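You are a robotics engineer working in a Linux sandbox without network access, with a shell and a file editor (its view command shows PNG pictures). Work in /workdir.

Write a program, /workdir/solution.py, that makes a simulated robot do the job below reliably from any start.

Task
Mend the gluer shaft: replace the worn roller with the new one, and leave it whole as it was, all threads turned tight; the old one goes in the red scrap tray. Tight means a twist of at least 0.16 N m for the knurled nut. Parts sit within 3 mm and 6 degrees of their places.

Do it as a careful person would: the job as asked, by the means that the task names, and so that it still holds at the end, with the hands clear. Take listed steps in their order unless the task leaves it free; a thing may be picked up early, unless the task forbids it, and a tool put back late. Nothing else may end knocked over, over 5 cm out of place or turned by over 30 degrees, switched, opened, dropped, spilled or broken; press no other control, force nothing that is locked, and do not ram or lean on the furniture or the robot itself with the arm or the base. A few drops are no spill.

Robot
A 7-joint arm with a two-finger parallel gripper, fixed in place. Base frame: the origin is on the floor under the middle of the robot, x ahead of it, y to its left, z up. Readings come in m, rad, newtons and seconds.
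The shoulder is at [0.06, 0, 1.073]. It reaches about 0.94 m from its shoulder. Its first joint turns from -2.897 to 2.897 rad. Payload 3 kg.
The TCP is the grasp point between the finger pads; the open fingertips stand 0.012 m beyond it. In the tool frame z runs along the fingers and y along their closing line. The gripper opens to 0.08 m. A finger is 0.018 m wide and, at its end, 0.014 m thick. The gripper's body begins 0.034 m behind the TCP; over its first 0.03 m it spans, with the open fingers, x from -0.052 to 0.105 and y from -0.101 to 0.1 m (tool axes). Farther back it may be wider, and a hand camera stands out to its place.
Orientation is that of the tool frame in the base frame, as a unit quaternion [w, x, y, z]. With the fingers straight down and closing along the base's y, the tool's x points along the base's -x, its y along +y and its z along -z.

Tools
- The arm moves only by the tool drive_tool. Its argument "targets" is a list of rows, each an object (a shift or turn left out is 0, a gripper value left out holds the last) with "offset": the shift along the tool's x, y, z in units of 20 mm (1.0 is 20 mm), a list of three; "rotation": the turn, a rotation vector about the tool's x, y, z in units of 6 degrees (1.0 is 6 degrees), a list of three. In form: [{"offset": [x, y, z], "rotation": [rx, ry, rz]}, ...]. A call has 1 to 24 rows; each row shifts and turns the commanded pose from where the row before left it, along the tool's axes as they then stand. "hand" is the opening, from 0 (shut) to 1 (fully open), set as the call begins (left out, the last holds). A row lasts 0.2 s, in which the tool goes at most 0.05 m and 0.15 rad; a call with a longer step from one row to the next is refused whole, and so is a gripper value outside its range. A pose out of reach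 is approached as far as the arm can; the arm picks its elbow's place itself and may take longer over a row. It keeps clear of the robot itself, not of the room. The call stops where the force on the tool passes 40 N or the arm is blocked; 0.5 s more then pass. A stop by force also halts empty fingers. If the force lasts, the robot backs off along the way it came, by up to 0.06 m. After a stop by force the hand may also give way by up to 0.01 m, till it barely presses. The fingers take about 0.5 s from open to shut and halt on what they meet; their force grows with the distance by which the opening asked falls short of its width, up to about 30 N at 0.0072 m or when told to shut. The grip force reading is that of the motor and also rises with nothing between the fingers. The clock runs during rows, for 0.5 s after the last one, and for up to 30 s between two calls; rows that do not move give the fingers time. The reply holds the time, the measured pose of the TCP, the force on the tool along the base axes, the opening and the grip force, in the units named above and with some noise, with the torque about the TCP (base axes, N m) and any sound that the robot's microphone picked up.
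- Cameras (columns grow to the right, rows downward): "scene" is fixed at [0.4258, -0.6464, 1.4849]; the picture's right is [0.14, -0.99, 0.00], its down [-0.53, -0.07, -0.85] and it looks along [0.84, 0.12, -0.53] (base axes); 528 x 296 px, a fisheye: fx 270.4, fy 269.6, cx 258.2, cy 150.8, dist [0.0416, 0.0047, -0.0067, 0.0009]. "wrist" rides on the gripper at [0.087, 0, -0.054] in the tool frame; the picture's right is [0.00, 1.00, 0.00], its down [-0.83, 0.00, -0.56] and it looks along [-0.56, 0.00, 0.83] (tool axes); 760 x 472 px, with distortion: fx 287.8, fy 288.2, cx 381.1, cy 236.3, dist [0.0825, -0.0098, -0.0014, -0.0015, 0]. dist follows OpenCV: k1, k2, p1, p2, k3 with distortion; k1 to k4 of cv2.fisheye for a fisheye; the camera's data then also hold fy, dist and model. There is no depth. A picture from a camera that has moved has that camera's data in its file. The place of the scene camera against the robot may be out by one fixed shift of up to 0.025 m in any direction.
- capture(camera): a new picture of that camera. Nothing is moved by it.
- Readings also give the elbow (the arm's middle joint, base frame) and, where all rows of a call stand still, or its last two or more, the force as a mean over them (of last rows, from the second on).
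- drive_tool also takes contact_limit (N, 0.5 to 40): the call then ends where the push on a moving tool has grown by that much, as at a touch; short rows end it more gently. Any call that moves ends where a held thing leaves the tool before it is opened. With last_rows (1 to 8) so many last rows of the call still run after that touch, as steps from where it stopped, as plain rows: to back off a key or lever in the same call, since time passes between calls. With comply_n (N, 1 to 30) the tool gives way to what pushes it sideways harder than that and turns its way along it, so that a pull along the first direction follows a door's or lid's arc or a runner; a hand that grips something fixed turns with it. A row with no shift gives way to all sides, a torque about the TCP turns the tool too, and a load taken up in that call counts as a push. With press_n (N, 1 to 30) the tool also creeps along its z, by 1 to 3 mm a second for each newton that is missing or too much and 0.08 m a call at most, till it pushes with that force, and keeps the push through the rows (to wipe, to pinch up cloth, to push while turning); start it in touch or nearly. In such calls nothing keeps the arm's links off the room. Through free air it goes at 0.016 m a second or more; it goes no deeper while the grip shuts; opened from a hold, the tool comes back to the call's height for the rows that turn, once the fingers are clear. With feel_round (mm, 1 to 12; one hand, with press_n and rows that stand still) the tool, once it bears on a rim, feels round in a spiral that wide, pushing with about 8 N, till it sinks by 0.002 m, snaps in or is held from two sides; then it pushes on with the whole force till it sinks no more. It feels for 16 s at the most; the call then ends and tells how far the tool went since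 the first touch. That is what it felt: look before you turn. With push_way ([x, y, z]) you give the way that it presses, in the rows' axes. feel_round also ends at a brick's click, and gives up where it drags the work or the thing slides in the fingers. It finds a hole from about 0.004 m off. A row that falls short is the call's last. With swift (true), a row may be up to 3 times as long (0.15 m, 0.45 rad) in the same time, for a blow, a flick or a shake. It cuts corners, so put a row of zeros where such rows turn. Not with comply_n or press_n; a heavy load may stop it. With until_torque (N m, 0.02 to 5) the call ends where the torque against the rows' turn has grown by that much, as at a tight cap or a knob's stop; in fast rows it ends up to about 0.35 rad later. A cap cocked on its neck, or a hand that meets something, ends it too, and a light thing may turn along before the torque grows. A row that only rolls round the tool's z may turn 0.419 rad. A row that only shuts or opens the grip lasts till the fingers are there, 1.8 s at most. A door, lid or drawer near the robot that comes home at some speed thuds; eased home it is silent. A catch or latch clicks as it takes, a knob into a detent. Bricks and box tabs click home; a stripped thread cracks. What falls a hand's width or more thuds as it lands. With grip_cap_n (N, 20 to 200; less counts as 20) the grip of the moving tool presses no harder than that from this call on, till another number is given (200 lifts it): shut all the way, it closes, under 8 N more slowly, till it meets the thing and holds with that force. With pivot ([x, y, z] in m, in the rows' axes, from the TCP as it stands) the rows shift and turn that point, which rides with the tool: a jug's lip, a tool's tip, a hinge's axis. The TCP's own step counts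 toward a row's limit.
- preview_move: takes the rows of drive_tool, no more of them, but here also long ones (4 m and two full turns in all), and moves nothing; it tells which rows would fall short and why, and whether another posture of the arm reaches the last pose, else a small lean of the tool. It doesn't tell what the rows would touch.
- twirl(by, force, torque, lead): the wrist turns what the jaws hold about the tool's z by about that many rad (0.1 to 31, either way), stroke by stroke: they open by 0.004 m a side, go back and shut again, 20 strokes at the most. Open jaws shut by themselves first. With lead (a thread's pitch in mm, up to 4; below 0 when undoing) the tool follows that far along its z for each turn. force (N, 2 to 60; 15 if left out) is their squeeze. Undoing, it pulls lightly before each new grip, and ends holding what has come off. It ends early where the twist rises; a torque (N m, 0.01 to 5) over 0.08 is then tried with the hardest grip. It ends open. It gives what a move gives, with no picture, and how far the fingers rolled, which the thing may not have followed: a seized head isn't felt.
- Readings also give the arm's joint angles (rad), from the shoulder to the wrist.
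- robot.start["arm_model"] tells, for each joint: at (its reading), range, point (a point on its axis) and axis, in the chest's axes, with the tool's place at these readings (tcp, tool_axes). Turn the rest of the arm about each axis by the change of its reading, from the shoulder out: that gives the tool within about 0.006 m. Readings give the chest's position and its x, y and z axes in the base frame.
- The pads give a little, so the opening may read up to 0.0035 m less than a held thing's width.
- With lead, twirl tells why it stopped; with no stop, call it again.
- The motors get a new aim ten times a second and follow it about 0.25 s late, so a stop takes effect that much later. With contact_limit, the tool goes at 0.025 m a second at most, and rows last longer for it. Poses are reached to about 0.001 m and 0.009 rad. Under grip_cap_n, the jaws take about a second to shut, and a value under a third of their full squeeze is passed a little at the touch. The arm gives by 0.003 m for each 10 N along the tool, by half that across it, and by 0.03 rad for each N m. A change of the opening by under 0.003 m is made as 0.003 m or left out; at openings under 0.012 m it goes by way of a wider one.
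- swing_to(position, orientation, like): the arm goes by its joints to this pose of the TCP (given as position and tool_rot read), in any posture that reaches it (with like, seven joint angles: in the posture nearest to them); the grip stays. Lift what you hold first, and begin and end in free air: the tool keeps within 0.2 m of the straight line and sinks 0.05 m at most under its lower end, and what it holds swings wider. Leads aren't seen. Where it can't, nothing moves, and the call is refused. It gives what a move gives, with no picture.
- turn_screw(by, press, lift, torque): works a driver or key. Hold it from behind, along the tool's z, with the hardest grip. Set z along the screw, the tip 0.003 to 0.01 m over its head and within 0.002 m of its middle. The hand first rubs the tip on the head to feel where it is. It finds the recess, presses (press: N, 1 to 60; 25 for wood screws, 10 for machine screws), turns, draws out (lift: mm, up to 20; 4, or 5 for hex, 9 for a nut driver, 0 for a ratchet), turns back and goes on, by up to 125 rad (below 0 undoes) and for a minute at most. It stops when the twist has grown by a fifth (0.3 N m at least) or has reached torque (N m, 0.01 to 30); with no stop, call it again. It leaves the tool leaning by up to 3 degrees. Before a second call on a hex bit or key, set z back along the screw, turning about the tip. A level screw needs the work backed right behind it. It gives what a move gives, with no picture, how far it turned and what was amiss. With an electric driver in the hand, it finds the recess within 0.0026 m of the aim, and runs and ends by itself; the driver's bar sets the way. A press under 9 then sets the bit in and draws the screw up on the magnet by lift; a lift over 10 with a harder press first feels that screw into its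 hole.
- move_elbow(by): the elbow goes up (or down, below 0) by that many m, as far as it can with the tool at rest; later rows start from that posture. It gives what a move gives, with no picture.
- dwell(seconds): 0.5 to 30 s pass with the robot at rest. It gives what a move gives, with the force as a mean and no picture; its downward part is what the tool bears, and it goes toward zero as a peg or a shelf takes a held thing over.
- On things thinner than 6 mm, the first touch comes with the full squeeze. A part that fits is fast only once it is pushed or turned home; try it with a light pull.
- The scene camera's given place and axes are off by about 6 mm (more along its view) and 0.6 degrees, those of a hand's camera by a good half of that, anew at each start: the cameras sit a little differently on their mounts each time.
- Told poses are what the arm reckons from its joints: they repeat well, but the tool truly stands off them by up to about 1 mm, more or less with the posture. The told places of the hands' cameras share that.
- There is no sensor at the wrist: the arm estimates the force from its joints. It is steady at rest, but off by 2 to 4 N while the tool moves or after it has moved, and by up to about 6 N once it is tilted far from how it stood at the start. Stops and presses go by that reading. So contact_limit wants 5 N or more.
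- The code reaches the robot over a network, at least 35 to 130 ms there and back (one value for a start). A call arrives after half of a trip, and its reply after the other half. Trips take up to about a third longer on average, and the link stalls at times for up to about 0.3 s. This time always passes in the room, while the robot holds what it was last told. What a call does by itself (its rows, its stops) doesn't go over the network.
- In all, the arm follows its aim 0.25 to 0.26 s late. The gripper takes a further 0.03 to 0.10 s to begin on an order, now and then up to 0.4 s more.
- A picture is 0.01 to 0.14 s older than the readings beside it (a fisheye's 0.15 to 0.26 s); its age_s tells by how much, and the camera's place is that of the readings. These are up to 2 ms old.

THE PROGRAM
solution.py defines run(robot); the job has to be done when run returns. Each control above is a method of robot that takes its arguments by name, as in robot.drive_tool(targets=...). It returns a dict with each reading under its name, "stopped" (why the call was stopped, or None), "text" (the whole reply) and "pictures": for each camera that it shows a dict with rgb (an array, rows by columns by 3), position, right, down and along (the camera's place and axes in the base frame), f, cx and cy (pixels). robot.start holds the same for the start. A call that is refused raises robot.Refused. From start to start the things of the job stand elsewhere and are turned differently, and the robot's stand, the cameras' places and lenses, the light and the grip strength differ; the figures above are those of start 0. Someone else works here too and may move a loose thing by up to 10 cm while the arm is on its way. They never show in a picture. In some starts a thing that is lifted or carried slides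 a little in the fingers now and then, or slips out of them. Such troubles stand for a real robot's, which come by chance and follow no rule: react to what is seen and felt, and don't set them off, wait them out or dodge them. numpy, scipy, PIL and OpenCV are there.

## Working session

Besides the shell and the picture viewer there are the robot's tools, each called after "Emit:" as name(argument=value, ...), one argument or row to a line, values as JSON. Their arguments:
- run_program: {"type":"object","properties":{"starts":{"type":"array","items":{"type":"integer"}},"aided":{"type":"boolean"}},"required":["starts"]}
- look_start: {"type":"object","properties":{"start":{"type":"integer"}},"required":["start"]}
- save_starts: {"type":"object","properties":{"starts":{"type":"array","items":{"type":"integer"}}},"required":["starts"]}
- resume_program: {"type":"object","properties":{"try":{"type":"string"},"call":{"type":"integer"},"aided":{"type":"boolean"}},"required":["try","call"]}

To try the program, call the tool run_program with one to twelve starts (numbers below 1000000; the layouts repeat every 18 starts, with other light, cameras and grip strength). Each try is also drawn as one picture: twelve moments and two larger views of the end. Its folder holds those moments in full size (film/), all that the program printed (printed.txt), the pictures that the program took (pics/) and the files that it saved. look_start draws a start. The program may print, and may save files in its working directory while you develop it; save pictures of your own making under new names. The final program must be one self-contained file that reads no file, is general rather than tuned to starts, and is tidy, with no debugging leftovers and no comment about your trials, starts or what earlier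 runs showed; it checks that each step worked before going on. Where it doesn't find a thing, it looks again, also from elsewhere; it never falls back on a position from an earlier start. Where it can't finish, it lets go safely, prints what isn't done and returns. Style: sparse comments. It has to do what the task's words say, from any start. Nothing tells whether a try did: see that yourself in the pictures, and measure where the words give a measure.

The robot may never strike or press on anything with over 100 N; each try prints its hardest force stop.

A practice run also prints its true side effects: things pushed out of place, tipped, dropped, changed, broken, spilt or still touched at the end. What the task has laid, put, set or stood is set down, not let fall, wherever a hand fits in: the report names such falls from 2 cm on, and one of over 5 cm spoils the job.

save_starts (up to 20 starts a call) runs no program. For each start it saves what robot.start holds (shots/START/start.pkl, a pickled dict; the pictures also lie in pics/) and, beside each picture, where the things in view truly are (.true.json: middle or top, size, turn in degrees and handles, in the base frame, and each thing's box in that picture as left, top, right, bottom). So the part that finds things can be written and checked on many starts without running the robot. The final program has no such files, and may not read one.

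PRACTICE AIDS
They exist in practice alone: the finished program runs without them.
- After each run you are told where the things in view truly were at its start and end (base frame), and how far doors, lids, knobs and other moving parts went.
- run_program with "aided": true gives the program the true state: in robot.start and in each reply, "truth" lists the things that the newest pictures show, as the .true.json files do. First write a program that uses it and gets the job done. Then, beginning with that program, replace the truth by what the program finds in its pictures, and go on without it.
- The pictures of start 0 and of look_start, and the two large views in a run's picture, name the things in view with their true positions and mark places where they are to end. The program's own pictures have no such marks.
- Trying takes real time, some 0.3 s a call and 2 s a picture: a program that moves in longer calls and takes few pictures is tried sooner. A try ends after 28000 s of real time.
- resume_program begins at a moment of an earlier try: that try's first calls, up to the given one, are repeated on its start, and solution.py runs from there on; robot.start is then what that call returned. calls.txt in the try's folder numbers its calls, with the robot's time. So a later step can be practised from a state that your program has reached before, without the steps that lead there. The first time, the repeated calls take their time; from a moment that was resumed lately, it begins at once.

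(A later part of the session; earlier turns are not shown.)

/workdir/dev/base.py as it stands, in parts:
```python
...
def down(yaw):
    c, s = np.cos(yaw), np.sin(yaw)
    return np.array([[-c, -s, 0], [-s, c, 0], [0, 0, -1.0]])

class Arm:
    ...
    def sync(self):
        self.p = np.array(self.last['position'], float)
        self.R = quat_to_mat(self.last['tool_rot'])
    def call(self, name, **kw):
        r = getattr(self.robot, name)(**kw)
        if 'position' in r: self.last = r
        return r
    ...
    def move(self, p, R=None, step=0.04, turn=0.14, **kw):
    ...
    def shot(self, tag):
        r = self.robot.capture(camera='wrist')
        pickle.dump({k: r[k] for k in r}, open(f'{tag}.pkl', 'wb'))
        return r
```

View /tmp/a.png

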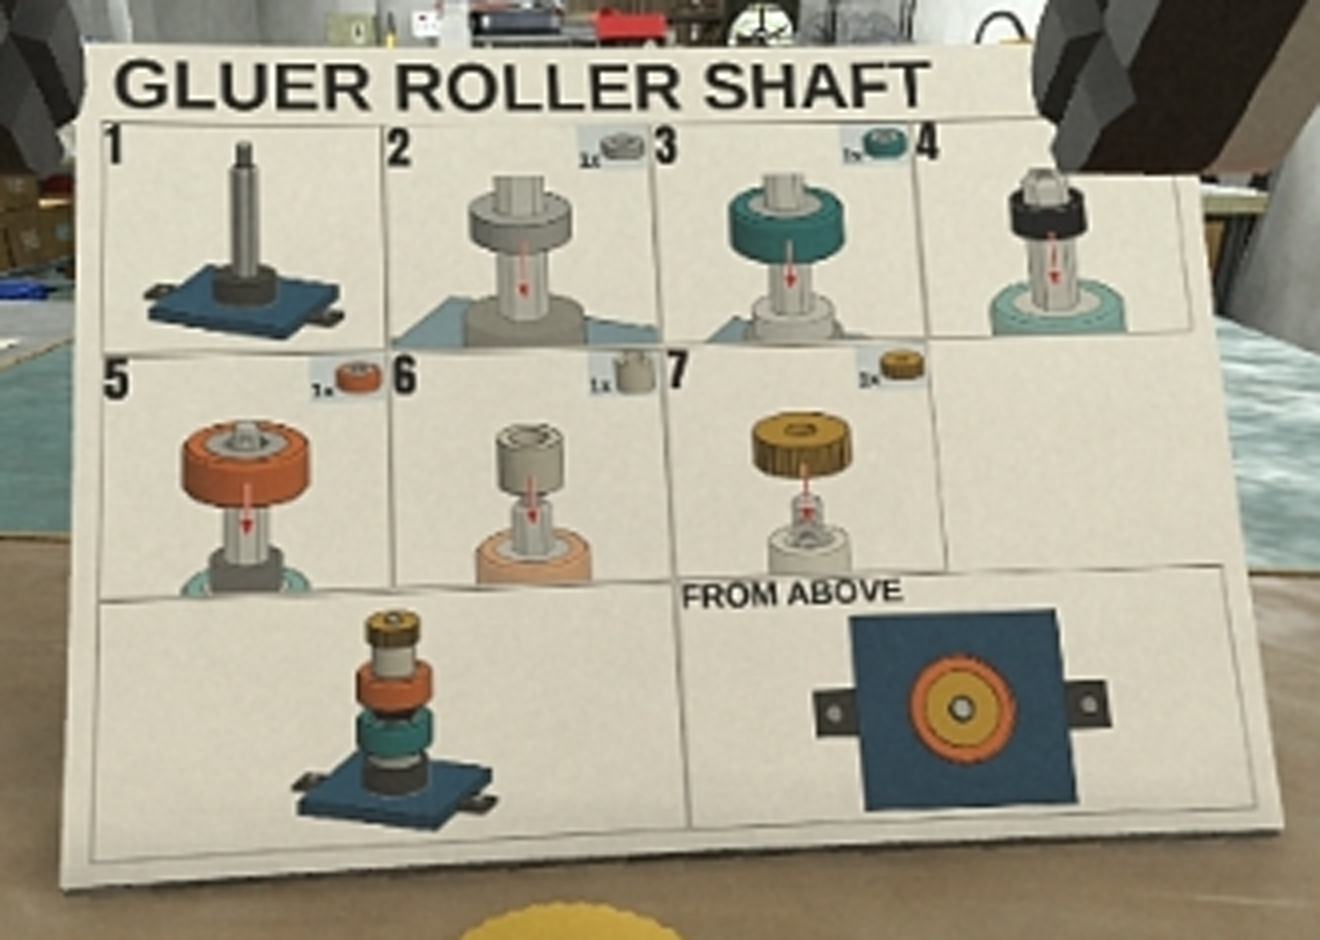

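Emit:
run_program(
  starts=[2],
  aided=true,
)

```text
start 2: the program ran to its end; ended at 279 s after 10 calls; force stops 0; side effects: none; picture: runs/003_start2/film.png
truly, at the start (base frame, m): shaft collar middle [0.675, 0.05, 0.776], turned -90.0 degrees; belt roller middle [0.675, 0.05, 0.793], turned -90.0 degrees; short spacer sleeve middle [0.675, 0.05, 0.811], turned -90.0 degrees; new roller middle [0.601, -0.075, 0.751], turned -86.0 degrees; long spacer sleeve middle [0.675, 0.05, 0.853], turned -90.0 degrees; knurled nut middle [0.675, 0.05, 0.874], turned -90.0 degrees; worn roller middle [0.675, 0.05, 0.829], turned -90.0 degrees; red scrap tray top [0.76, -0.13, 0.744], turned -90.0 degrees; scrap tray middle [0.76, -0.13, 0.752], turned -90.0 degrees
truly, at the end (base frame, m): shaft collar middle [0.675, 0.05, 0.776], turned -90.0 degrees; belt roller middle [0.675, 0.05, 0.793], turned -90.0 degrees; short spacer sleeve middle [0.675, 0.05, 0.811], turned -90.0 degrees; new roller middle [0.601, -0.075, 0.751], turned -86.0 degrees; long spacer sleeve middle [0.675, 0.05, 0.853], turned -90.0 degrees; knurled nut middle [0.675, 0.05, 0.884], turned -106.0 degrees; worn roller middle [0.675, 0.05, 0.829], turned -90.0 degrees; red scrap tray top [0.76, -0.13, 0.744], turned -90.0 degrees; scrap tray middle [0.76, -0.13, 0.752], turned -90.0 degrees; leaflet middle [0.994, 0.044, 0.873], turned -80.0 degrees
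position: [0.6751, 0.0496, 0.8817] | tool_rot: [0.001, 0.924, 0.383, -0.003] | ft_force: [-1.2, -0.6, -0.9] | mean force: [-1.03, -0.37, -1.09] | torque: [0.15, -0.04, -0.04] | grip_width: 0.0606 | grip_force: 0.1 | fingers rolled: -16.406 | strokes: 6
['stopped', 'text', 'time', 'position', 'tool_rot', 'ft_force', 'mean force', 'torque', 'grip_width', 'grip_force', 'joint angles', 'elbow', 'chest position', 'chest axes', 'fingers rolled', 'strokes', 'truth', 'pictures']
[{'name': 'knurled nut', 'centre': [0.675, 0.05, 0.878], 'size': [0.04, 0.04, 0.014], 'yaw': 120.0, 'tilt': 0, 'foot_top_z': [0.871, 0.885]}]
time: 145.6 | position: [0.6751, 0.0497, 0.8861] | tool_rot: [0.007, 0.925, 0.38, 0.0] | ft_force: [-1.1, -0.3, -1.0] | mean force: [-1.03, -0.31, -1.05] | torque: [0.02, 0.11, -0.1] | grip_width: 0.0587 | grip_force: 0.1 | fingers rolled: -15.708 | strokes: 6
['stopped', 'text', 'time', 'position', 'tool_rot', 'ft_force', 'mean force', 'torque', 'grip_width', 'grip_force', 'joint angles', 'elbow', 'chest position', 'chest axes', 'fingers rolled', 'strokes', 'truth', 'pictures']
[{'name': 'knurled nut', 'centre': [0.675, 0.05, 0.883], 'size': [0.04, 0.04, 0.014], 'yaw': -60.0, 'tilt': 0, 'foot_top_z': [0.876, 0.89]}]
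time: 216.9 | position: [0.6747, 0.0493, 0.8896] | tool_rot: [0.0, 0.922, 0.387, 0.002] | ft_force: [-1.9, 0.4, 0.5] | mean force: [-1.9, 0.39, 0.42] | torque: [0.01, -0.09, -0.06] | grip_width: 0.0587 | grip_force: 0.0 | fingers rolled: -12.566 | strokes: 7
['stopped', 'text', 'time', 'position', 'tool_rot', 'ft_force', 'mean force', 'torque', 'grip_width', 'grip_force', 'joint angles', 'elbow', 'chest position', 'chest axes', 'fingers rolled', 'strokes', 'truth', 'pictures']
[{'name': 'knurled nut', 'centre': [0.675, 0.05, 0.884], 'size': [0.04, 0.04, 0.014], 'yaw': -109.0, 'tilt': 0, 'foot_top_z': [0.877, 0.891]}]
time: 279.2 | position: [0.6737, 0.0483, 0.8964] | tool_rot: [-0.002, 0.923, 0.386, 0.009] | ft_force: [-0.9, -0.8, -0.8] | mean force: [-0.85, -0.78, -1.06] | torque: [0.06, 0.04, -0.11] | grip_width: 0.0608 | grip_force: 0.1 | fingers rolled: -12.566 | strokes: 5
['stopped', 'text', 'time', 'position', 'tool_rot', 'ft_force', 'mean force', 'torque', 'grip_width', 'grip_force', 'joint angles', 'elbow', 'chest position', 'chest axes', 'fingers rolled', 'strokes', 'truth', 'pictures']
[{'name': 'knurled nut', 'centre': [0.675, 0.05, 0.884], 'size': [0.04, 0.04, 0.014], 'yaw': -106.0, 'tilt': 0, 'foot_top_z': [0.877, 0.891]}]
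```

```bash
cd /workdir/runs/003_start2; head -c 1800 printed.txt; ls pics; python3 -c "
import cv2,numpy as np,glob
a=[cv2.imread(s) for s in sorted(glob.glob('pics/*wrist.png'))[1:]]
cv2.imwrite('/tmp/a.png',np.vstack([np.hstack(a[0:2]),np.hstack(a[2:4])]))
"
```

```text
time: 4.8 | position: [0.6747, 0.0493, 0.8773] | tool_rot: [-0.001, -0.043, 0.999, -0.002] | ft_force: [-0.7, 0.3, -0.8] | torque: [0.19, -0.07, 0.1] | grip_width: 0.0799 | grip_force: 0.0
time: 72.4 | position: [0.6751, 0.0496, 0.8817] | tool_rot: [0.001, 0.924, 0.383, -0.003] | ft_force: [-1.2, -0.6, -0.9] | mean force: [-1.03, -0.37, -1.09] | torque: [0.15, -0.04, -0.04] | grip_width: 0.0606 | grip_force: 0.1 | fingers rolled: -16.406 | strokes: 6
['stopped', 'text', 'time', 'position', 'tool_rot', 'ft_force', 'mean force', 'torque', 'grip_width', 'grip_force', 'joint angles', 'elbow', 'chest position', 'chest axes', 'fingers rolled', 'strokes', 'truth', 'pictures']
[{'name': 'knurled nut', 'centre': [0.675, 0.05, 0.878], 'size': [0.04, 0.04, 0.014], 'yaw': 120.0, 'tilt': 0, 'foot_top_z': [0.871, 0.885]}]
time: 145.6 | position: [0.6751, 0.0497, 0.8861] | tool_rot: [0.007, 0.925, 0.38, 0.0] | ft_force: [-1.1, -0.3, -1.0] | mean force: [-1.03, -0.31, -1.05] | torque: [0.02, 0.11, -0.1] | grip_width: 0.0587 | grip_force: 0.1 | fingers rolled: -15.708 | strokes: 6
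['stopped', 'text', 'time', 'position', 'tool_rot', 'ft_force', 'mean force', 'torque', 'grip_width', 'grip_force', 'joint angles', 'elbow', 'chest position', 'chest axes', 'fingers rolled', 'strokes', 'truth', 'pictures']
[{'name': 'knurled nut', 'centre': [0.675, 0.05, 0.883], 'size': [0.04, 0.04, 0.014], 'yaw': -60.0, 'tilt': 0, 'foot_top_z': [0.876, 0.89]}]
time: 216.9 | position: [0.6747, 0.0493, 0.8896] | tool_rot: [0.0, 0.922, 0.387, 0.002] | ft_force: [-1.9, 0.4, 0.5] | mean force: [-1.9, 0.39, 0.42] | torque: [0.01, -0.09, -0.06] | grip_width: 0.0587 | grip_force: 0.0 | fingers rolled: -12.566 | strokes: 7
['stopped', 'text', 'time', 'position', 'tool_rot', 'ft_force', 'mean force', 'torque', 'grip_wi000_scene.json
000_scene.png
000_wrist.json
000_wrist.png
005_wrist.json
005_wrist.png
008_wrist.json
008_wrist.png
011_wrist.json
011_wrist.png
014_wrist.json
014_wrist.png
```

View /tmp/a.png

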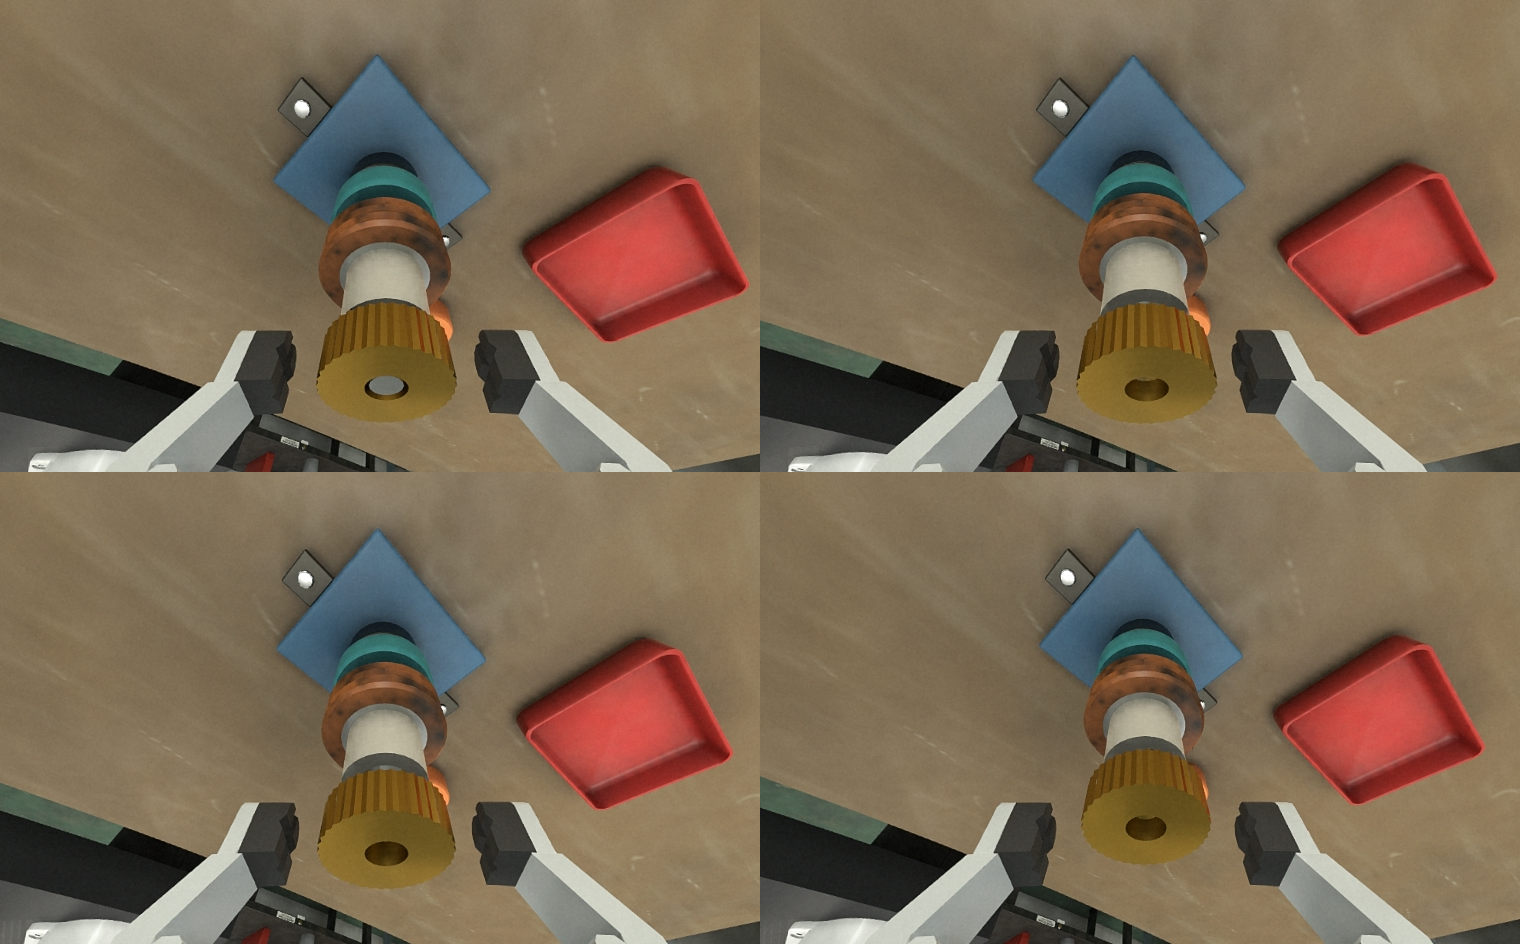

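View /workdir/runs/003_start2/film.png

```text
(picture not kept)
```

```bash
cd /workdir; cat >> dev/base.py <<'EOF'
    def roll(self, by, rise=0.0, rate=0.4, **kw):
        n = int(np.ceil(abs(by) / rate))
        rows = [{'offset': [0, 0, -rise / n / 0.02], 'rotation': [0, 0, -by / n / np.radians(6)]}] * n
        while rows:
            r = self.call('drive_tool', targets=rows[:24], **kw)
            rows = rows[24:]
            if r['stopped']:
                self.sync()
                return r
        self.p = self.p - self.R[:, 2] * rise
        self.R = self.R @ Rot.from_rotvec([0, 0, -by]).as_matrix()
        return r
    def grip(self, width, n=1, **kw):
        return self.call('drive_tool', targets=[{'offset': [0, 0, 0]}] * n, hand=min(1.0, width / 0.08), **kw)

def brief(r):
    return ' | '.join(l for l in r['text'].split('\n') if not l.startswith(('chest', 'elbow', 'joint')))
def tru(r, key):
    return [(t.get('centre', t.get('top')), t['yaw'], t.get('tilt')) for t in r['truth'] if key in t['name']]
EOF
cat dev/base.py > solution.py; cat >> solution.py <<'EOF'

def run(robot):
    a = Arm(robot)
    T = {t['name']: t for t in robot.start['truth']}
    s = np.array(T['knurled nut']['centre'])
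    az = np.arctan2(s[1], s[0] - 0.06)
    r = a.move(s + [0, 0, 0.06], down(az - 1.8))
    r = a.move(s + [0, 0, 0.002], step=0.02); print(brief(r))
    r = a.grip(0.0, 3); print(brief(r))
    for k in range(8):
        r = a.roll(0.04); print(r['time'], r['torque'], r['tool_rot'], tru(r, 'nut'))
    r = a.roll(-0.0 + 4.9, 0.0); print(brief(r), tru(r, 'nut'))
    for k in range(7):
        r = a.grip(0.05); print(brief(r))
        r = a.move(a.p + [0, 0, 0.00145])
        r = a.roll(-5.22); print(brief(r))
        r = a.grip(0.0); print(brief(r))
        try:
            r = a.roll(5.22, 0.0001); print('with shift', brief(r), tru(r, 'nut'))
        except robot.Refused as e:
            print(e)
            r = a.roll(5.22); print(brief(r), tru(r, 'nut'))
        r = a.move(a.p + [0, 0, 0.002]); print('PULL', brief(r), tru(r, 'nut'))
        r = a.move(a.p - [0, 0, 0.002])
    a.shot('a')
EOF
```

```text
(no output)
```

Emit:
run_program(
  starts=[2],
  aided=true,
)

```text
start 2: the program ran to its end; ended at 95 s after 62 calls; force stops 0; side effects: shaft nut is still touched; picture: runs/004_start2/film.png
truly, at the start (base frame, m): shaft collar middle [0.675, 0.05, 0.776], turned -90.0 degrees; belt roller middle [0.675, 0.05, 0.793], turned -90.0 degrees; short spacer sleeve middle [0.675, 0.05, 0.811], turned -90.0 degrees; new roller middle [0.601, -0.075, 0.751], turned -86.0 degrees; long spacer sleeve middle [0.675, 0.05, 0.853], turned -90.0 degrees; knurled nut middle [0.675, 0.05, 0.874], turned -90.0 degrees; worn roller middle [0.675, 0.05, 0.829], turned -90.0 degrees; red scrap tray top [0.76, -0.13, 0.744], turned -90.0 degrees; scrap tray middle [0.76, -0.13, 0.752], turned -90.0 degrees
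truly, at the end (base frame, m): shaft collar middle [0.675, 0.05, 0.776], turned -90.0 degrees; belt roller middle [0.675, 0.05, 0.793], turned -90.0 degrees; short spacer sleeve middle [0.675, 0.05, 0.811], turned -90.0 degrees; new roller middle [0.601, -0.075, 0.751], turned -86.0 degrees; long spacer sleeve middle [0.675, 0.05, 0.853], turned -90.0 degrees; knurled nut middle [0.675, 0.05, 0.884], turned 144.0 degrees; worn roller middle [0.675, 0.05, 0.829], turned -90.0 degrees; red scrap tray top [0.76, -0.13, 0.744], turned -90.0 degrees; scrap tray middle [0.76, -0.13, 0.752], turned -90.0 degrees; leaflet middle [0.994, 0.044, 0.873], turned -80.0 degrees
, -0.09] | grip_width: 0.0398 | grip_force: 27.7 [([0.675, 0.05, 0.883], -94.0, 0)]
PULL time: 71.7 | position: [0.6757, 0.0499, 0.8834] | tool_rot: [-0.001, 0.984, 0.18, 0.0] | ft_force: [-1.0, -1.8, -4.8] | torque: [0.22, 0.01, -0.08] | grip_width: 0.0398 | grip_force: 27.8 [([0.675, 0.05, 0.883], -94.0, 0)]
time: 73.5 | position: [0.6754, 0.0498, 0.8825] | tool_rot: [-0.001, 0.984, 0.18, 0.0] | ft_force: [-0.8, -1.1, -0.5] | mean force: [-1.14, -1.18, -0.7] | torque: [0.09, 0.14, -0.16] | grip_width: 0.0498 | grip_force: 0.1
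time: 77.6 | position: [0.6748, 0.0498, 0.8842] | tool_rot: [0.001, 0.759, 0.651, 0.002] | ft_force: [-0.5, -1.0, -1.1] | torque: [0.05, 0.22, 0.03] | grip_width: 0.0498 | grip_force: 0.1
time: 79.1 | position: [0.6749, 0.0499, 0.8842] | tool_rot: [0.0, 0.759, 0.652, 0.001] | ft_force: [-1.5, -1.0, -1.6] | mean force: [-1.44, -1.03, -1.27] | torque: [0.08, 0.09, 0.0] | grip_width: 0.0399 | grip_force: 28.3
with shift time: 82.5 | position: [0.6752, 0.0496, 0.8852] | tool_rot: [0.001, 0.984, 0.18, 0.002] | ft_force: [-3.2, -0.1, 1.6] | torque: [0.02, 0.03, 0.03] | grip_width: 0.0399 | grip_force: 28.1 [([0.675, 0.05, 0.884], -155.0, 0)]
PULL time: 83.2 | position: [0.6752, 0.0496, 0.8852] | tool_rot: [0.001, 0.984, 0.178, 0.002] | ft_force: [-1.6, 1.0, -2.4] | torque: [-0.01, 0.01, 0.02] | grip_width: 0.0399 | grip_force: 28.2 [([0.675, 0.05, 0.884], -155.0, 0)]
time: 84.8 | position: [0.6753, 0.0499, 0.8841] | tool_rot: [0.001, 0.984, 0.178, 0.002] | ft_force: [-1.0, 0.3, -0.8] | mean force: [-1.38, 0.45, -0.36] | torque: [0.02, 0.07, 0.06] | grip_width: 0.0498 | grip_force: 0.2
time: 88.9 | position: [0.675, 0.0496, 0.8852] | tool_rot: [0.0, 0.758, 0.652, 0.001] | ft_force: [-1.1, -0.6, -0.6] | torque: [0.05, -0.11, 0.0] | grip_width: 0.0498 | grip_force: 0.2
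time: 89.9 | position: [0.675, 0.0498, 0.8854] | tool_rot: [0.0, 0.757, 0.653, 0.002] | ft_force: [-1.0, -1.2, -1.0] | mean force: [-0.84, -0.94, -0.67] | torque: [0.07, -0.03, -0.02] | grip_width: 0.0399 | grip_force: 28.1
with shift time: 93.3 | position: [0.6749, 0.0498, 0.8853] | tool_rot: [0.001, 0.984, 0.18, 0.002] | ft_force: [-1.8, -0.5, 0.6] | torque: [0.1, 0.07, -0.05] | grip_width: 0.0399 | grip_force: 28.3 [([0.675, 0.05, 0.884], 144.0, 0)]
PULL time: 94.1 | position: [0.675, 0.0501, 0.8871] | tool_rot: [0.0, 0.984, 0.178, 0.002] | ft_force: [-1.6, 0.3, -2.3] | torque: [-0.02, -0.09, -0.02] | grip_width: 0.0399 | grip_force: 28.1 [([0.675, 0.05, 0.886], 144.0, 0)]
```

```bash
cd /workdir/runs/004_start2; cut -c1-260 printed.txt | sed 's/tool_rot: \[[^]]*\] | //; s/position/p/;s/ft_force/F/;s/grip_//g' | head -48
```

```text
time: 4.3 | p: [0.6753, 0.0499, 0.8761] | F: [-1.2, -1.0, -0.2] | torque: [0.12, 0.09, 0.1] | width: 0.0799 | force: 0.0
time: 5.9 | p: [0.6752, 0.0499, 0.8757] | F: [-1.8, -1.4, -0.6] | mean force: [-1.76, -1.34, -0.68] | torque: [0.13, 0.02, 0.12] | width: 0.0393 | force: 28.4
6.7 [0.0, 0.13, -0.26] [0.0, 0.747, 0.665, -0.001] [([0.675, 0.05, 0.874], -88.0, 0)]
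7.5 [0.1, 0.08, -0.29] [0.0, 0.734, 0.679, -0.001] [([0.675, 0.05, 0.874], -86.0, 0)]
8.2 [0.03, -0.13, -0.22] [0.0, 0.72, 0.694, 0.0] [([0.675, 0.05, 0.874], -84.0, 0)]
9.0 [0.05, -0.24, -0.24] [0.0, 0.705, 0.709, 0.0] [([0.675, 0.05, 0.874], -81.0, 0)]
9.8 [0.1, -0.1, -0.26] [0.0, 0.692, 0.722, 0.0] [([0.675, 0.05, 0.874], -79.0, 0)]
10.6 [0.13, -0.01, -0.24] [0.0, 0.676, 0.737, 0.0] [([0.675, 0.05, 0.874], -77.0, 0)]
11.3 [0.1, -0.16, -0.23] [0.0, 0.662, 0.75, 0.0] [([0.675, 0.05, 0.874], -74.0, 0)]
12.1 [-0.11, -0.11, -0.2] [0.0, 0.647, 0.763, 0.0] [([0.675, 0.05, 0.874], -72.0, 0)]
time: 15.3 | p: [0.6755, 0.05, 0.8767] | F: [-2.0, -0.7, 1.0] | torque: [0.06, -0.04, -0.07] | width: 0.0393 | force: 28.4 [([0.675, 0.05, 0.875], -151.0, 0)]
time: 16.3 | p: [0.6755, 0.0498, 0.8757] | F: [0.0, 0.2, -1.4] | mean force: [-0.43, 0.33, -0.67] | torque: [0.07, -0.05, -0.06] | width: 0.0504 | force: 0.1
time: 20.4 | p: [0.6749, 0.0502, 0.8769] | F: [-1.4, 0.0, 0.0] | torque: [-0.04, 0.0, -0.09] | width: 0.0504 | force: 0.1
time: 21.9 | p: [0.6752, 0.0501, 0.8769] | F: [-0.9, -0.2, -1.2] | mean force: [-0.94, -0.23, -1.13] | torque: [-0.01, 0.0, -0.16] | width: 0.0396 | force: 28.0
with shift time: 25.3 | p: [0.6758, 0.0499, 0.8776] | F: [1.1, -1.3, -0.5] | torque: [0.09, 0.02, 0.06] | width: 0.0396 | force: 28.2 [([0.675, 0.05, 0.877], 149.0, 0)]
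PULL time: 26.1 | p: [0.6758, 0.0499, 0.8776] | F: [3.5, -0.7, -5.3] | torque: [0.06, 0.01, 0.06] | width: 0.0396 | force: 28.4 [([0.675, 0.05, 0.877], 149.0, 0)]
time: 27.6 | p: [0.6746, 0.0499, 0.8767] | F: [-0.3, 0.7, -0.3] | mean force: [0.05, 0.12, -0.55] | torque: [-0.11, 0.17, -0.05] | width: 0.0496 | force: 0.1
time: 31.7 | p: [0.6752, 0.0502, 0.8783] | F: [-0.9, -1.4, -0.9] | torque: [0.11, 0.12, -0.14] | width: 0.0496 | force: 0.1
time: 33.2 | p: [0.6751, 0.0501, 0.8783] | F: [-0.9, -0.7, -0.4] | mean force: [-0.94, -0.59, -0.46] | torque: [0.06, 0.13, -0.13] | width: 0.0398 | force: 27.6
with shift time: 36.6 | p: [0.6755, 0.0498, 0.8793] | F: [1.9, -1.5, -2.3] | torque: [0.08, 0.09, -0.08] | width: 0.0398 | force: 27.9 [([0.675, 0.05, 0.878], 88.0, 0)]
PULL time: 37.4 | p: [0.6755, 0.0498, 0.8793] | F: [2.6, -0.7, -5.6] | torque: [0.04, 0.02, -0.07] | width: 0.0398 | force: 28.0 [([0.675, 0.05, 0.878], 88.0, 0)]
time: 39.1 | p: [0.6752, 0.0501, 0.8784] | F: [-1.5, -0.7, -0.9] | mean force: [-0.64, -0.95, -1.2] | torque: [0.1, 0.05, -0.08] | width: 0.0497 | force: 0.1
time: 43.3 | p: [0.6752, 0.0502, 0.8802] | F: [-1.4, -1.0, -1.0] | torque: [0.19, -0.01, 0.04] | width: 0.0497 | force: 0.2
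time: 44.2 | p: [0.6751, 0.05, 0.8801] | F: [-0.9, -0.2, -2.0] | mean force: [-1.08, -0.19, -2.03] | torque: [0.11, 0.1, 0.03] | width: 0.0396 | force: 28.3
with shift time: 47.6 | p: [0.6756, 0.0499, 0.881] | F: [-2.1, -0.8, 1.6] | torque: [-0.22, -0.16, 0.18] | width: 0.0396 | force: 28.2 [([0.675, 0.05, 0.88], 28.0, 0)]
PULL time: 48.4 | p: [0.6756, 0.0499, 0.881] | F: [-0.3, -0.1, -2.7] | torque: [-0.1, -0.12, 0.16] | width: 0.0396 | force: 27.6 [([0.675, 0.05, 0.88], 27.0, 0)]
time: 50.2 | p: [0.6755, 0.0498, 0.8799] | F: [-1.0, 0.4, -1.4] | mean force: [-1.24, -0.1, -0.37] | torque: [-0.06, -0.09, 0.05] | width: 0.0496 | force: 0.0
time: 54.3 | p: [0.6752, 0.0504, 0.8812] | F: [-1.0, -0.3, -0.7] | torque: [0.01, 0.12, -0.09] | width: 0.0496 | force: 0.0
time: 55.8 | p: [0.6752, 0.0501, 0.8812] | F: [-2.6, -0.4, 0.2] | mean force: [-2.39, -0.2, 0.06] | torque: [-0.01, -0.07, -0.13] | width: 0.0398 | force: 27.5
with shift time: 59.2 | p: [0.6755, 0.0498, 0.8821] | F: [-1.5, -1.3, 2.3] | torque: [0.09, 0.1, -0.03] | width: 0.0398 | force: 28.0 [([0.675, 0.05, 0.881], -33.0, 0)]
PULL time: 60.2 | p: [0.6755, 0.0498, 0.8821] | F: [0.2, -1.2, -2.2] | torque: [0.1, 0.07, -0.03] | width: 0.0398 | force: 27.9 [([0.675, 0.05, 0.881], -33.0, 0)]
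time: 61.9 | p: [0.6754, 0.0498, 0.881] | F: [-1.3, -0.3, -0.1] | mean force: [-1.03, -0.62, 0.55] | torque: [-0.02, -0.05, 0.0] | width: 0.0498 | force: 0.0
time: 66.1 | p: [0.6756, 0.0499, 0.8829] | F: [-1.7, -0.6, -0.3] | torque: [0.1, -0.02, 0.09] | width: 0.0498 | force: 0.1
time: 67.6 | p: [0.675, 0.0502, 0.8824] | F: [-0.8, 0.2, -0.8] | mean force: [-1.05, 0.4, -0.64] | torque: [0.11, 0.01, 0.18] | width: 0.0399 | force: 28.4
with shift time: 70.9 | p: [0.6757, 0.0499, 0.8834] | F: [-2.8, -2.2, -0.6] | torque: [0.21, 0.09, -0.09] | width: 0.0398 | force: 27.7 [([0.675, 0.05, 0.883], -94.0, 0)]
PULL time: 71.7 | p: [0.6757, 0.0499, 0.8834] | F: [-1.0, -1.8, -4.8] | torque: [0.22, 0.01, -0.08] | width: 0.0398 | force: 27.8 [([0.675, 0.05, 0.883], -94.0, 0)]
time: 73.5 | p: [0.6754, 0.0498, 0.8825] | F: [-0.8, -1.1, -0.5] | mean force: [-1.14, -1.18, -0.7] | torque: [0.09, 0.14, -0.16] | width: 0.0498 | force: 0.1
time: 77.6 | p: [0.6748, 0.0498, 0.8842] | F: [-0.5, -1.0, -1.1] | torque: [0.05, 0.22, 0.03] | width: 0.0498 | force: 0.1
time: 79.1 | p: [0.6749, 0.0499, 0.8842] | F: [-1.5, -1.0, -1.6] | mean force: [-1.44, -1.03, -1.27] | torque: [0.08, 0.09, 0.0] | width: 0.0399 | force: 28.3
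with shift time: 82.5 | p: [0.6752, 0.0496, 0.8852] | F: [-3.2, -0.1, 1.6] | torque: [0.02, 0.03, 0.03] | width: 0.0399 | force: 28.1 [([0.675, 0.05, 0.884], -155.0, 0)]
PULL time: 83.2 | p: [0.6752, 0.0496, 0.8852] | F: [-1.6, 1.0, -2.4] | torque: [-0.01, 0.01, 0.02] | width: 0.0399 | force: 28.2 [([0.675, 0.05, 0.884], -155.0, 0)]
time: 84.8 | p: [0.6753, 0.0499, 0.8841] | F: [-1.0, 0.3, -0.8] | mean force: [-1.38, 0.45, -0.36] | torque: [0.02, 0.07, 0.06] | width: 0.0498 | force: 0.2
time: 88.9 | p: [0.675, 0.0496, 0.8852] | F: [-1.1, -0.6, -0.6] | torque: [0.05, -0.11, 0.0] | width: 0.0498 | force: 0.2
time: 89.9 | p: [0.675, 0.0498, 0.8854] | F: [-1.0, -1.2, -1.0] | mean force: [-0.84, -0.94, -0.67] | torque: [0.07, -0.03, -0.02] | width: 0.0399 | force: 28.1
with shift time: 93.3 | p: [0.6749, 0.0498, 0.8853] | F: [-1.8, -0.5, 0.6] | torque: [0.1, 0.07, -0.05] | width: 0.0399 | force: 28.3 [([0.675, 0.05, 0.884], 144.0, 0)]
PULL time: 94.1 | p: [0.675, 0.0501, 0.8871] | F: [-1.6, 0.3, -2.3] | torque: [-0.02, -0.09, -0.02] | width: 0.0399 | force: 28.1 [([0.675, 0.05, 0.886], 144.0, 0)]
```

```bash
cd /workdir; cat dev/base.py > solution.py; cat >> solution.py <<'EOF'

def b2(r):
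    return f"t={r['time']} p={r['position']} F={r['ft_force']} w={r['grip_width']} g={r['grip_force']} st={r['stopped']}"
def run(robot):
    a = Arm(robot)
    s = np.array([0.675, 0.05, 0.874])
    az = np.arctan2(s[1], s[0] - 0.06)
    r = a.move([s[0], s[1], 0.93], step=0.01); print(b2(r))
    r = a.move([s[0], s[1], 0.93], down(az), turn=0.14); print(b2(r))
    a.shot('nut_held')
    for k in range(8):
        r = a.move(a.p + [0.0003, 0, 0]); print(a.p, b2(r))
    for k in range(8):
        r = a.move(a.p - [0.0003, 0, 0]); print(a.p, b2(r))
    pn = np.array([0.55, 0.12]); ps = np.array([0.57, 0.22])
    r = a.move([*pn, 0.93]); r = a.move([*pn, 0.77]); print(b2(r))
    r = a.move([*pn, 0.74], contact_limit=6); print(brief(r), tru(r, 'nut'))
    r = a.grip(0.07); print(b2(r))
    r = a.move([*pn, 0.80]); a.shot('nut_table')
    r = a.move([*pn, 0.93])
    r = a.move([s[0], s[1], 0.93]); a.shot('nonut_hi')
    r = a.move([s[0], s[1], 0.89]); a.shot('nonut')
    r = a.move([s[0], s[1], 0.857]); print(b2(r))
    r = a.grip(0); print(b2(r)); a.shot('sleeve_grip')
    r = a.move([s[0], s[1], 0.88], step=0.01); print(b2(r))
    r = a.move([s[0], s[1], 0.93], step=0.01); print(b2(r)); a.shot('sleeve_held')
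    r = a.move([*ps, 0.93]); r = a.move([*ps, 0.775]); print(b2(r))
    r = a.move([*ps, 0.74], contact_limit=6); print(brief(r), tru(r, 'long'))
    r = a.grip(0.08); print(b2(r))
    r = a.move([*ps, 0.81]); a.shot('sleeve_table')
    r = a.move([*ps, 0.93])
    r = a.move([s[0], s[1], 0.93]); a.shot('nosleeve_hi')
    r = a.move([s[0], s[1], 0.88]); a.shot('nosleeve')
    r = a.move([s[0], s[1], 0.858], contact_limit=6); print(brief(r))
    r = a.move([s[0], s[1], 0.831], contact_limit=6); print(brief(r))
    r = a.grip(0); print(b2(r)); a.shot('worn_grip')
    for z in (0.84, 0.85, 0.86, 0.87, 0.88):
        r = a.move([s[0], s[1], z], step=0.005); print(b2(r), tru(r, 'worn'))
    a.shot('worn_mid')
    r = a.move([s[0], s[1], 0.93], step=0.01); print(b2(r)); a.shot('worn_held')
    pt = [0.76, -0.13]
    r = a.move([*pt, 0.93]); r = a.move([*pt, 0.78]); print(b2(r))
    r = a.move([*pt, 0.74], contact_limit=6); print(brief(r), tru(r, 'worn'))
    r = a.grip(0.066); print(b2(r))
    r = a.move([*pt, 0.83]); a.shot('worn_tray')
    r = a.move([*pt, 0.93])
    r = a.move([s[0], s[1], 0.93], hand=1.0); a.shot('bare_hi')
    r = a.move([s[0], s[1], 0.875]); a.shot('bare')
EOF
```

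```text
(no output)
```

Emit:
resume_program(
  try="004_start2",
  call=62,
  aided=true,
)

```text
start 2: the program ran to its end; ended at 163 s after 70 calls; force stops 4, the hardest at 98 N; side effects: none; picture: runs/005_start2/film.png
truly, at the start (base frame, m): shaft collar middle [0.675, 0.05, 0.776], turned -90.0 degrees; belt roller middle [0.675, 0.05, 0.793], turned -90.0 degrees; short spacer sleeve middle [0.675, 0.05, 0.811], turned -90.0 degrees; new roller middle [0.601, -0.075, 0.751], turned -86.0 degrees; long spacer sleeve middle [0.675, 0.05, 0.853], turned -90.0 degrees; knurled nut middle [0.675, 0.05, 0.874], turned -90.0 degrees; worn roller middle [0.675, 0.05, 0.829], turned -90.0 degrees; red scrap tray top [0.76, -0.13, 0.744], turned -90.0 degrees; scrap tray middle [0.76, -0.13, 0.752], turned -90.0 degrees
truly, at the end (base frame, m): shaft collar middle [0.675, 0.05, 0.776], turned -90.0 degrees; belt roller middle [0.675, 0.05, 0.793], turned -90.0 degrees; short spacer sleeve middle [0.675, 0.05, 0.811], turned -89.0 degrees; new roller middle [0.601, -0.075, 0.751], turned -86.0 degrees; long spacer sleeve middle [0.57, 0.221, 0.753], turned -91.0 degrees; knurled nut middle [0.706, 0.085, 0.757], turned 94.0 degrees; worn roller middle [0.675, 0.05, 0.829], turned -88.0 degrees; red scrap tray top [0.76, -0.13, 0.744], turned -90.0 degrees; scrap tray middle [0.76, -0.13, 0.752], turned -90.0 degrees; leaflet middle [0.994, 0.044, 0.873], turned -80.0 degrees
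 commanded pose now lies on the row's line, as far along as the tool got [([0.57, 0.22, 0.753], -91.0, 1)]
t=133.3 p=[0.5694, 0.2201, 0.7559] F=[-2.6, -0.7, -0.4] w=0.0795 g=0.0 st=None
time: 139.7 | position: [0.6754, 0.05, 0.8575] | tool_rot: [0.02, 0.797, 0.603, 0.016] | ft_force: [-1.0, -0.6, -0.7] | torque: [0.33, 0.21, -0.05] | grip_width: 0.0795 | grip_force: 0.1 | stops so far: 2, the hardest at 55 N
time: 141.0 | position: [0.6755, 0.0497, 0.8499] | tool_rot: [0.02, 0.797, 0.603, 0.016] | ft_force: [-1.2, -0.6, 0.1] | torque: [0.1, 0.16, -0.11] | grip_width: 0.0795 | grip_force: 0.0 | stops so far: 2, the hardest at 55 N | stopped in row 1: the force on the tool changed by as much as was asked; the commanded pose now lies on the row's line, as far along as the tool got
t=146.6 p=[0.6677, 0.0525, 0.8507] F=[-29.6, -1.2, 5.2] w=0.04 g=27.8 st=None
t=147.6 p=[0.6675, 0.0525, 0.8506] F=[-31.5, -2.8, 23.0] w=0.0398 g=27.9 st=None [([0.675, 0.05, 0.829], -90.0, 2)]
t=148.9 p=[0.6687, 0.0526, 0.8504] F=[-1.5, -0.2, 0.6] w=0.0493 g=0.2 st=stopped in row 3: the force on the tool passed its limit at 40 N (the readings are from after the stop); the commanded pose is now the measured one [([0.675, 0.05, 0.829], -90.0, 1)]
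t=150.1 p=[0.6745, 0.0497, 0.8602] F=[-1.9, 0.2, -1.4] w=0.0393 g=0.1 st=None [([0.675, 0.05, 0.829], -90.0, 0)]
t=151.2 p=[0.6743, 0.0499, 0.87] F=[-0.8, 0.0, -1.6] w=0.0393 g=0.0 st=None [([0.675, 0.05, 0.829], -90.0, 0)]
t=152.4 p=[0.6744, 0.0499, 0.8797] F=[-1.9, -0.9, -0.5] w=0.0393 g=0.0 st=None [([0.675, 0.05, 0.829], -90.0, 0)]
t=154.3 p=[0.6746, 0.0487, 0.9296] F=[-1.2, -0.1, -1.2] w=0.0393 g=0.1 st=None
t=156.7 p=[0.6795, 0.04, 0.8529] F=[-1.5, -2.7, 1.4] w=0.0393 g=0.4 st=stopped in row 4: the force on the tool passed its limit at 98 N (the readings are from after the stop); the commanded pose is now the measured one
time: 157.6 | position: [0.6795, 0.0404, 0.8531] | tool_rot: [0.016, 0.796, 0.605, 0.011] | ft_force: [-1.9, -0.1, 1.3] | torque: [0.07, 0.14, 0.07] | grip_width: 0.0395 | grip_force: 0.0 | out of reach, approached as far as the arm can: row 1 (row 1: joint 7 at its end (1 is at the shoulder); short by 0.034 m and 0.0 rad) | stops so far: 4, the hardest at 98 N | stopped in row 2: the force on the tool changed by as much as was asked; the commanded pose now lies on the row's line, as far along as the tool got [([0.675, 0.05, 0.829], -90.0, 0)]
t=158.6 p=[0.6799, 0.04, 0.8529] F=[0.8, -1.3, 2.2] w=0.0661 g=0.0 st=None
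```

```bash
cd /workdir/runs/005_start2; cut -c1-420 printed.txt | head -32; cat calls.txt | sed -n '62,95p' | tr '\n' ';'
```

```text
t=96.5 p=[0.6748, 0.0498, 0.93] F=[-0.9, -0.1, -1.9] w=0.0399 g=27.7 st=None
t=99.6 p=[0.6754, 0.0508, 0.9299] F=[-1.0, -0.7, -1.3] w=0.0399 g=28.1 st=None
[0.6753 0.05   0.93  ] t=101.2 p=[0.6753, 0.0492, 0.9296] F=[-1.5, -0.2, -3.1] w=0.0399 g=28.0 st=None
[0.6756 0.05   0.93  ] t=102.0 p=[0.6752, 0.0494, 0.9295] F=[-1.8, -0.9, -2.4] w=0.0399 g=28.1 st=None
[0.6759 0.05   0.93  ] t=102.7 p=[0.6752, 0.0485, 0.9294] F=[-0.8, -1.3, -3.0] w=0.0399 g=28.2 st=None
[0.6762 0.05   0.93  ] t=103.5 p=[0.6751, 0.0487, 0.9297] F=[0.2, -0.2, -2.8] w=0.0399 g=27.9 st=None
[0.6765 0.05   0.93  ] t=104.3 p=[0.6751, 0.0486, 0.9294] F=[0.2, -0.3, -2.9] w=0.0399 g=27.9 st=None
[0.6768 0.05   0.93  ] t=105.1 p=[0.6743, 0.0475, 0.9299] F=[-1.1, -0.5, -1.7] w=0.0399 g=28.5 st=None
[0.6771 0.05   0.93  ] t=105.8 p=[0.6744, 0.0475, 0.9299] F=[-1.1, -0.5, -1.5] w=0.0399 g=28.1 st=None
[0.6774 0.05   0.93  ] t=106.6 p=[0.6743, 0.0475, 0.9299] F=[-1.1, -0.5, -1.4] w=0.0399 g=28.0 st=None
[0.6771 0.05   0.93  ] t=107.4 p=[0.6743, 0.0475, 0.9299] F=[-1.4, -0.2, -1.5] w=0.0399 g=28.2 st=None
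[0.6768 0.05   0.93  ] t=108.2 p=[0.6743, 0.0477, 0.9298] F=[-1.9, -0.7, -2.2] w=0.0399 g=28.1 st=None
[0.6765 0.05   0.93  ] t=109.0 p=[0.6743, 0.0483, 0.9297] F=[-1.4, -1.3, -2.1] w=0.0399 g=28.1 st=None
[0.6762 0.05   0.93  ] t=109.7 p=[0.6743, 0.0484, 0.9297] F=[-1.6, -0.8, -1.5] w=0.0399 g=28.2 st=None
[0.6759 0.05   0.93  ] t=110.7 p=[0.6754, 0.0486, 0.9301] F=[-1.1, -1.5, -1.4] w=0.0399 g=28.3 st=None
[0.6756 0.05   0.93  ] t=111.5 p=[0.6751, 0.0491, 0.9296] F=[-1.6, -0.8, -2.2] w=0.0399 g=28.1 st=None
[0.6753 0.05   0.93  ] t=112.2 p=[0.6751, 0.0491, 0.9296] F=[-1.8, -0.8, -2.1] w=0.0399 g=27.7 st=None
[0.675 0.05  0.93 ] t=113.0 p=[0.6752, 0.0495, 0.9294] F=[-0.6, 0.1, -2.0] w=0.0399 g=28.1 st=None
t=115.0 p=[0.6909, 0.0659, 0.8778] F=[-0.2, -0.4, 0.8] w=0.0399 g=27.5 st=stopped in row 4: the force on the tool passed its limit at 48 N (the readings are from after the stop); the commanded pose is now the measured one
time: 116.1 | position: [0.6901, 0.0655, 0.8779] | tool_rot: [-0.002, 0.796, 0.605, 0.0] | ft_force: [-2.4, -0.5, 0.1] | torque: [0.03, -0.04, -0.07] | grip_width: 0.0399 | grip_force: 27.9 | stops so far: 1, the hardest at 48 N | stopped in row 1: the force on the tool changed by as much as was asked; the commanded pose now lies on the row's line, as far along as the tool got [([0.69, 0.065, 0.88], -177.0, 47)]
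t=117.0 p=[0.6901, 0.0659, 0.8767] F=[-2.7, -0.3, -0.2] w=0.0699 g=0.1 st=None
t=123.0 p=[0.6759, 0.0493, 0.8567] F=[-2.3, 0.0, -0.8] w=0.0759 g=0.0 st=None
t=124.2 p=[0.6751, 0.0498, 0.8567] F=[-2.7, 1.0, -1.0] w=0.0311 g=27.9 st=None
t=125.5 p=[0.6763, 0.0489, 0.8801] F=[-2.8, 0.6, -2.3] w=0.0311 g=28.1 st=None
t=127.2 p=[0.6759, 0.0487, 0.9301] F=[-1.4, -0.3, -1.5] w=0.0311 g=28.1 st=None
t=130.3 p=[0.5701, 0.2196, 0.7755] F=[-1.3, -1.0, 0.5] w=0.0309 g=28.0 st=None
time: 132.1 | position: [0.5694, 0.2202, 0.7559] | tool_rot: [0.02, 0.797, 0.603, 0.017] | ft_force: [-3.0, -0.6, 0.0] | torque: [0.04, -0.18, 0.03] | grip_width: 0.0309 | grip_force: 28.1 | stops so far: 2, the hardest at 55 N | stopped in row 1: the force on the tool changed by as much as was asked; the commanded pose now lies on the row's line, as far along as the tool got [([0.57, 0.22, 0.753], -91.0, 1)]
t=133.3 p=[0.5694, 0.2201, 0.7559] F=[-2.6, -0.7, -0.4] w=0.0795 g=0.0 st=None
time: 139.7 | position: [0.6754, 0.05, 0.8575] | tool_rot: [0.02, 0.797, 0.603, 0.016] | ft_force: [-1.0, -0.6, -0.7] | torque: [0.33, 0.21, -0.05] | grip_width: 0.0795 | grip_force: 0.1 | stops so far: 2, the hardest at 55 N
time: 141.0 | position: [0.6755, 0.0497, 0.8499] | tool_rot: [0.02, 0.797, 0.603, 0.016] | ft_force: [-1.2, -0.6, 0.1] | torque: [0.1, 0.16, -0.11] | grip_width: 0.0795 | grip_force: 0.0 | stops so far: 2, the hardest at 55 N | stopped in row 1: the force on the tool changed by as much as was asked; the commanded pose now lies on the row's line, as far along as the tool got
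t=146.6 p=[0.6677, 0.0525, 0.8507] F=[-29.6, -1.2, 5.2] w=0.04 g=27.8 st=None
t=147.6 p=[0.6675, 0.0525, 0.8506] F=[-31.5, -2.8, 23.0] w=0.0398 g=27.9 st=None [([0.675, 0.05, 0.829], -90.0, 2)]
62 94.9 s capture;63 96.5 s drive_tool;64 99.6 s drive_tool;65 99.6 s capture;66 101.2 s drive_tool;67 102.0 s drive_tool;68 102.7 s drive_tool;69 103.5 s drive_tool;70 104.3 s drive_tool;71 105.1 s drive_tool;72 105.8 s drive_tool;73 106.6 s drive_tool;74 107.4 s drive_tool;75 108.2 s drive_tool;76 109.0 s drive_tool;77 109.7 s drive_tool;78 110.7 s drive_tool;79 111.5 s drive_tool;80 112.2 s drive_tool;81 113.0 s drive_tool;82 113.8 s drive_tool;83 115.0 s drive_tool;84 116.1 s drive_tool;85 117.0 s drive_tool;86 118.4 s drive_tool;87 118.5 s capture;88 119.7 s drive_tool;89 121.0 s drive_tool;90 121.1 s capture;91 122.1 s drive_tool;92 122.2 s capture;93 123.0 s drive_tool;94 124.2 s drive_tool;95 124.3 s capture;
```

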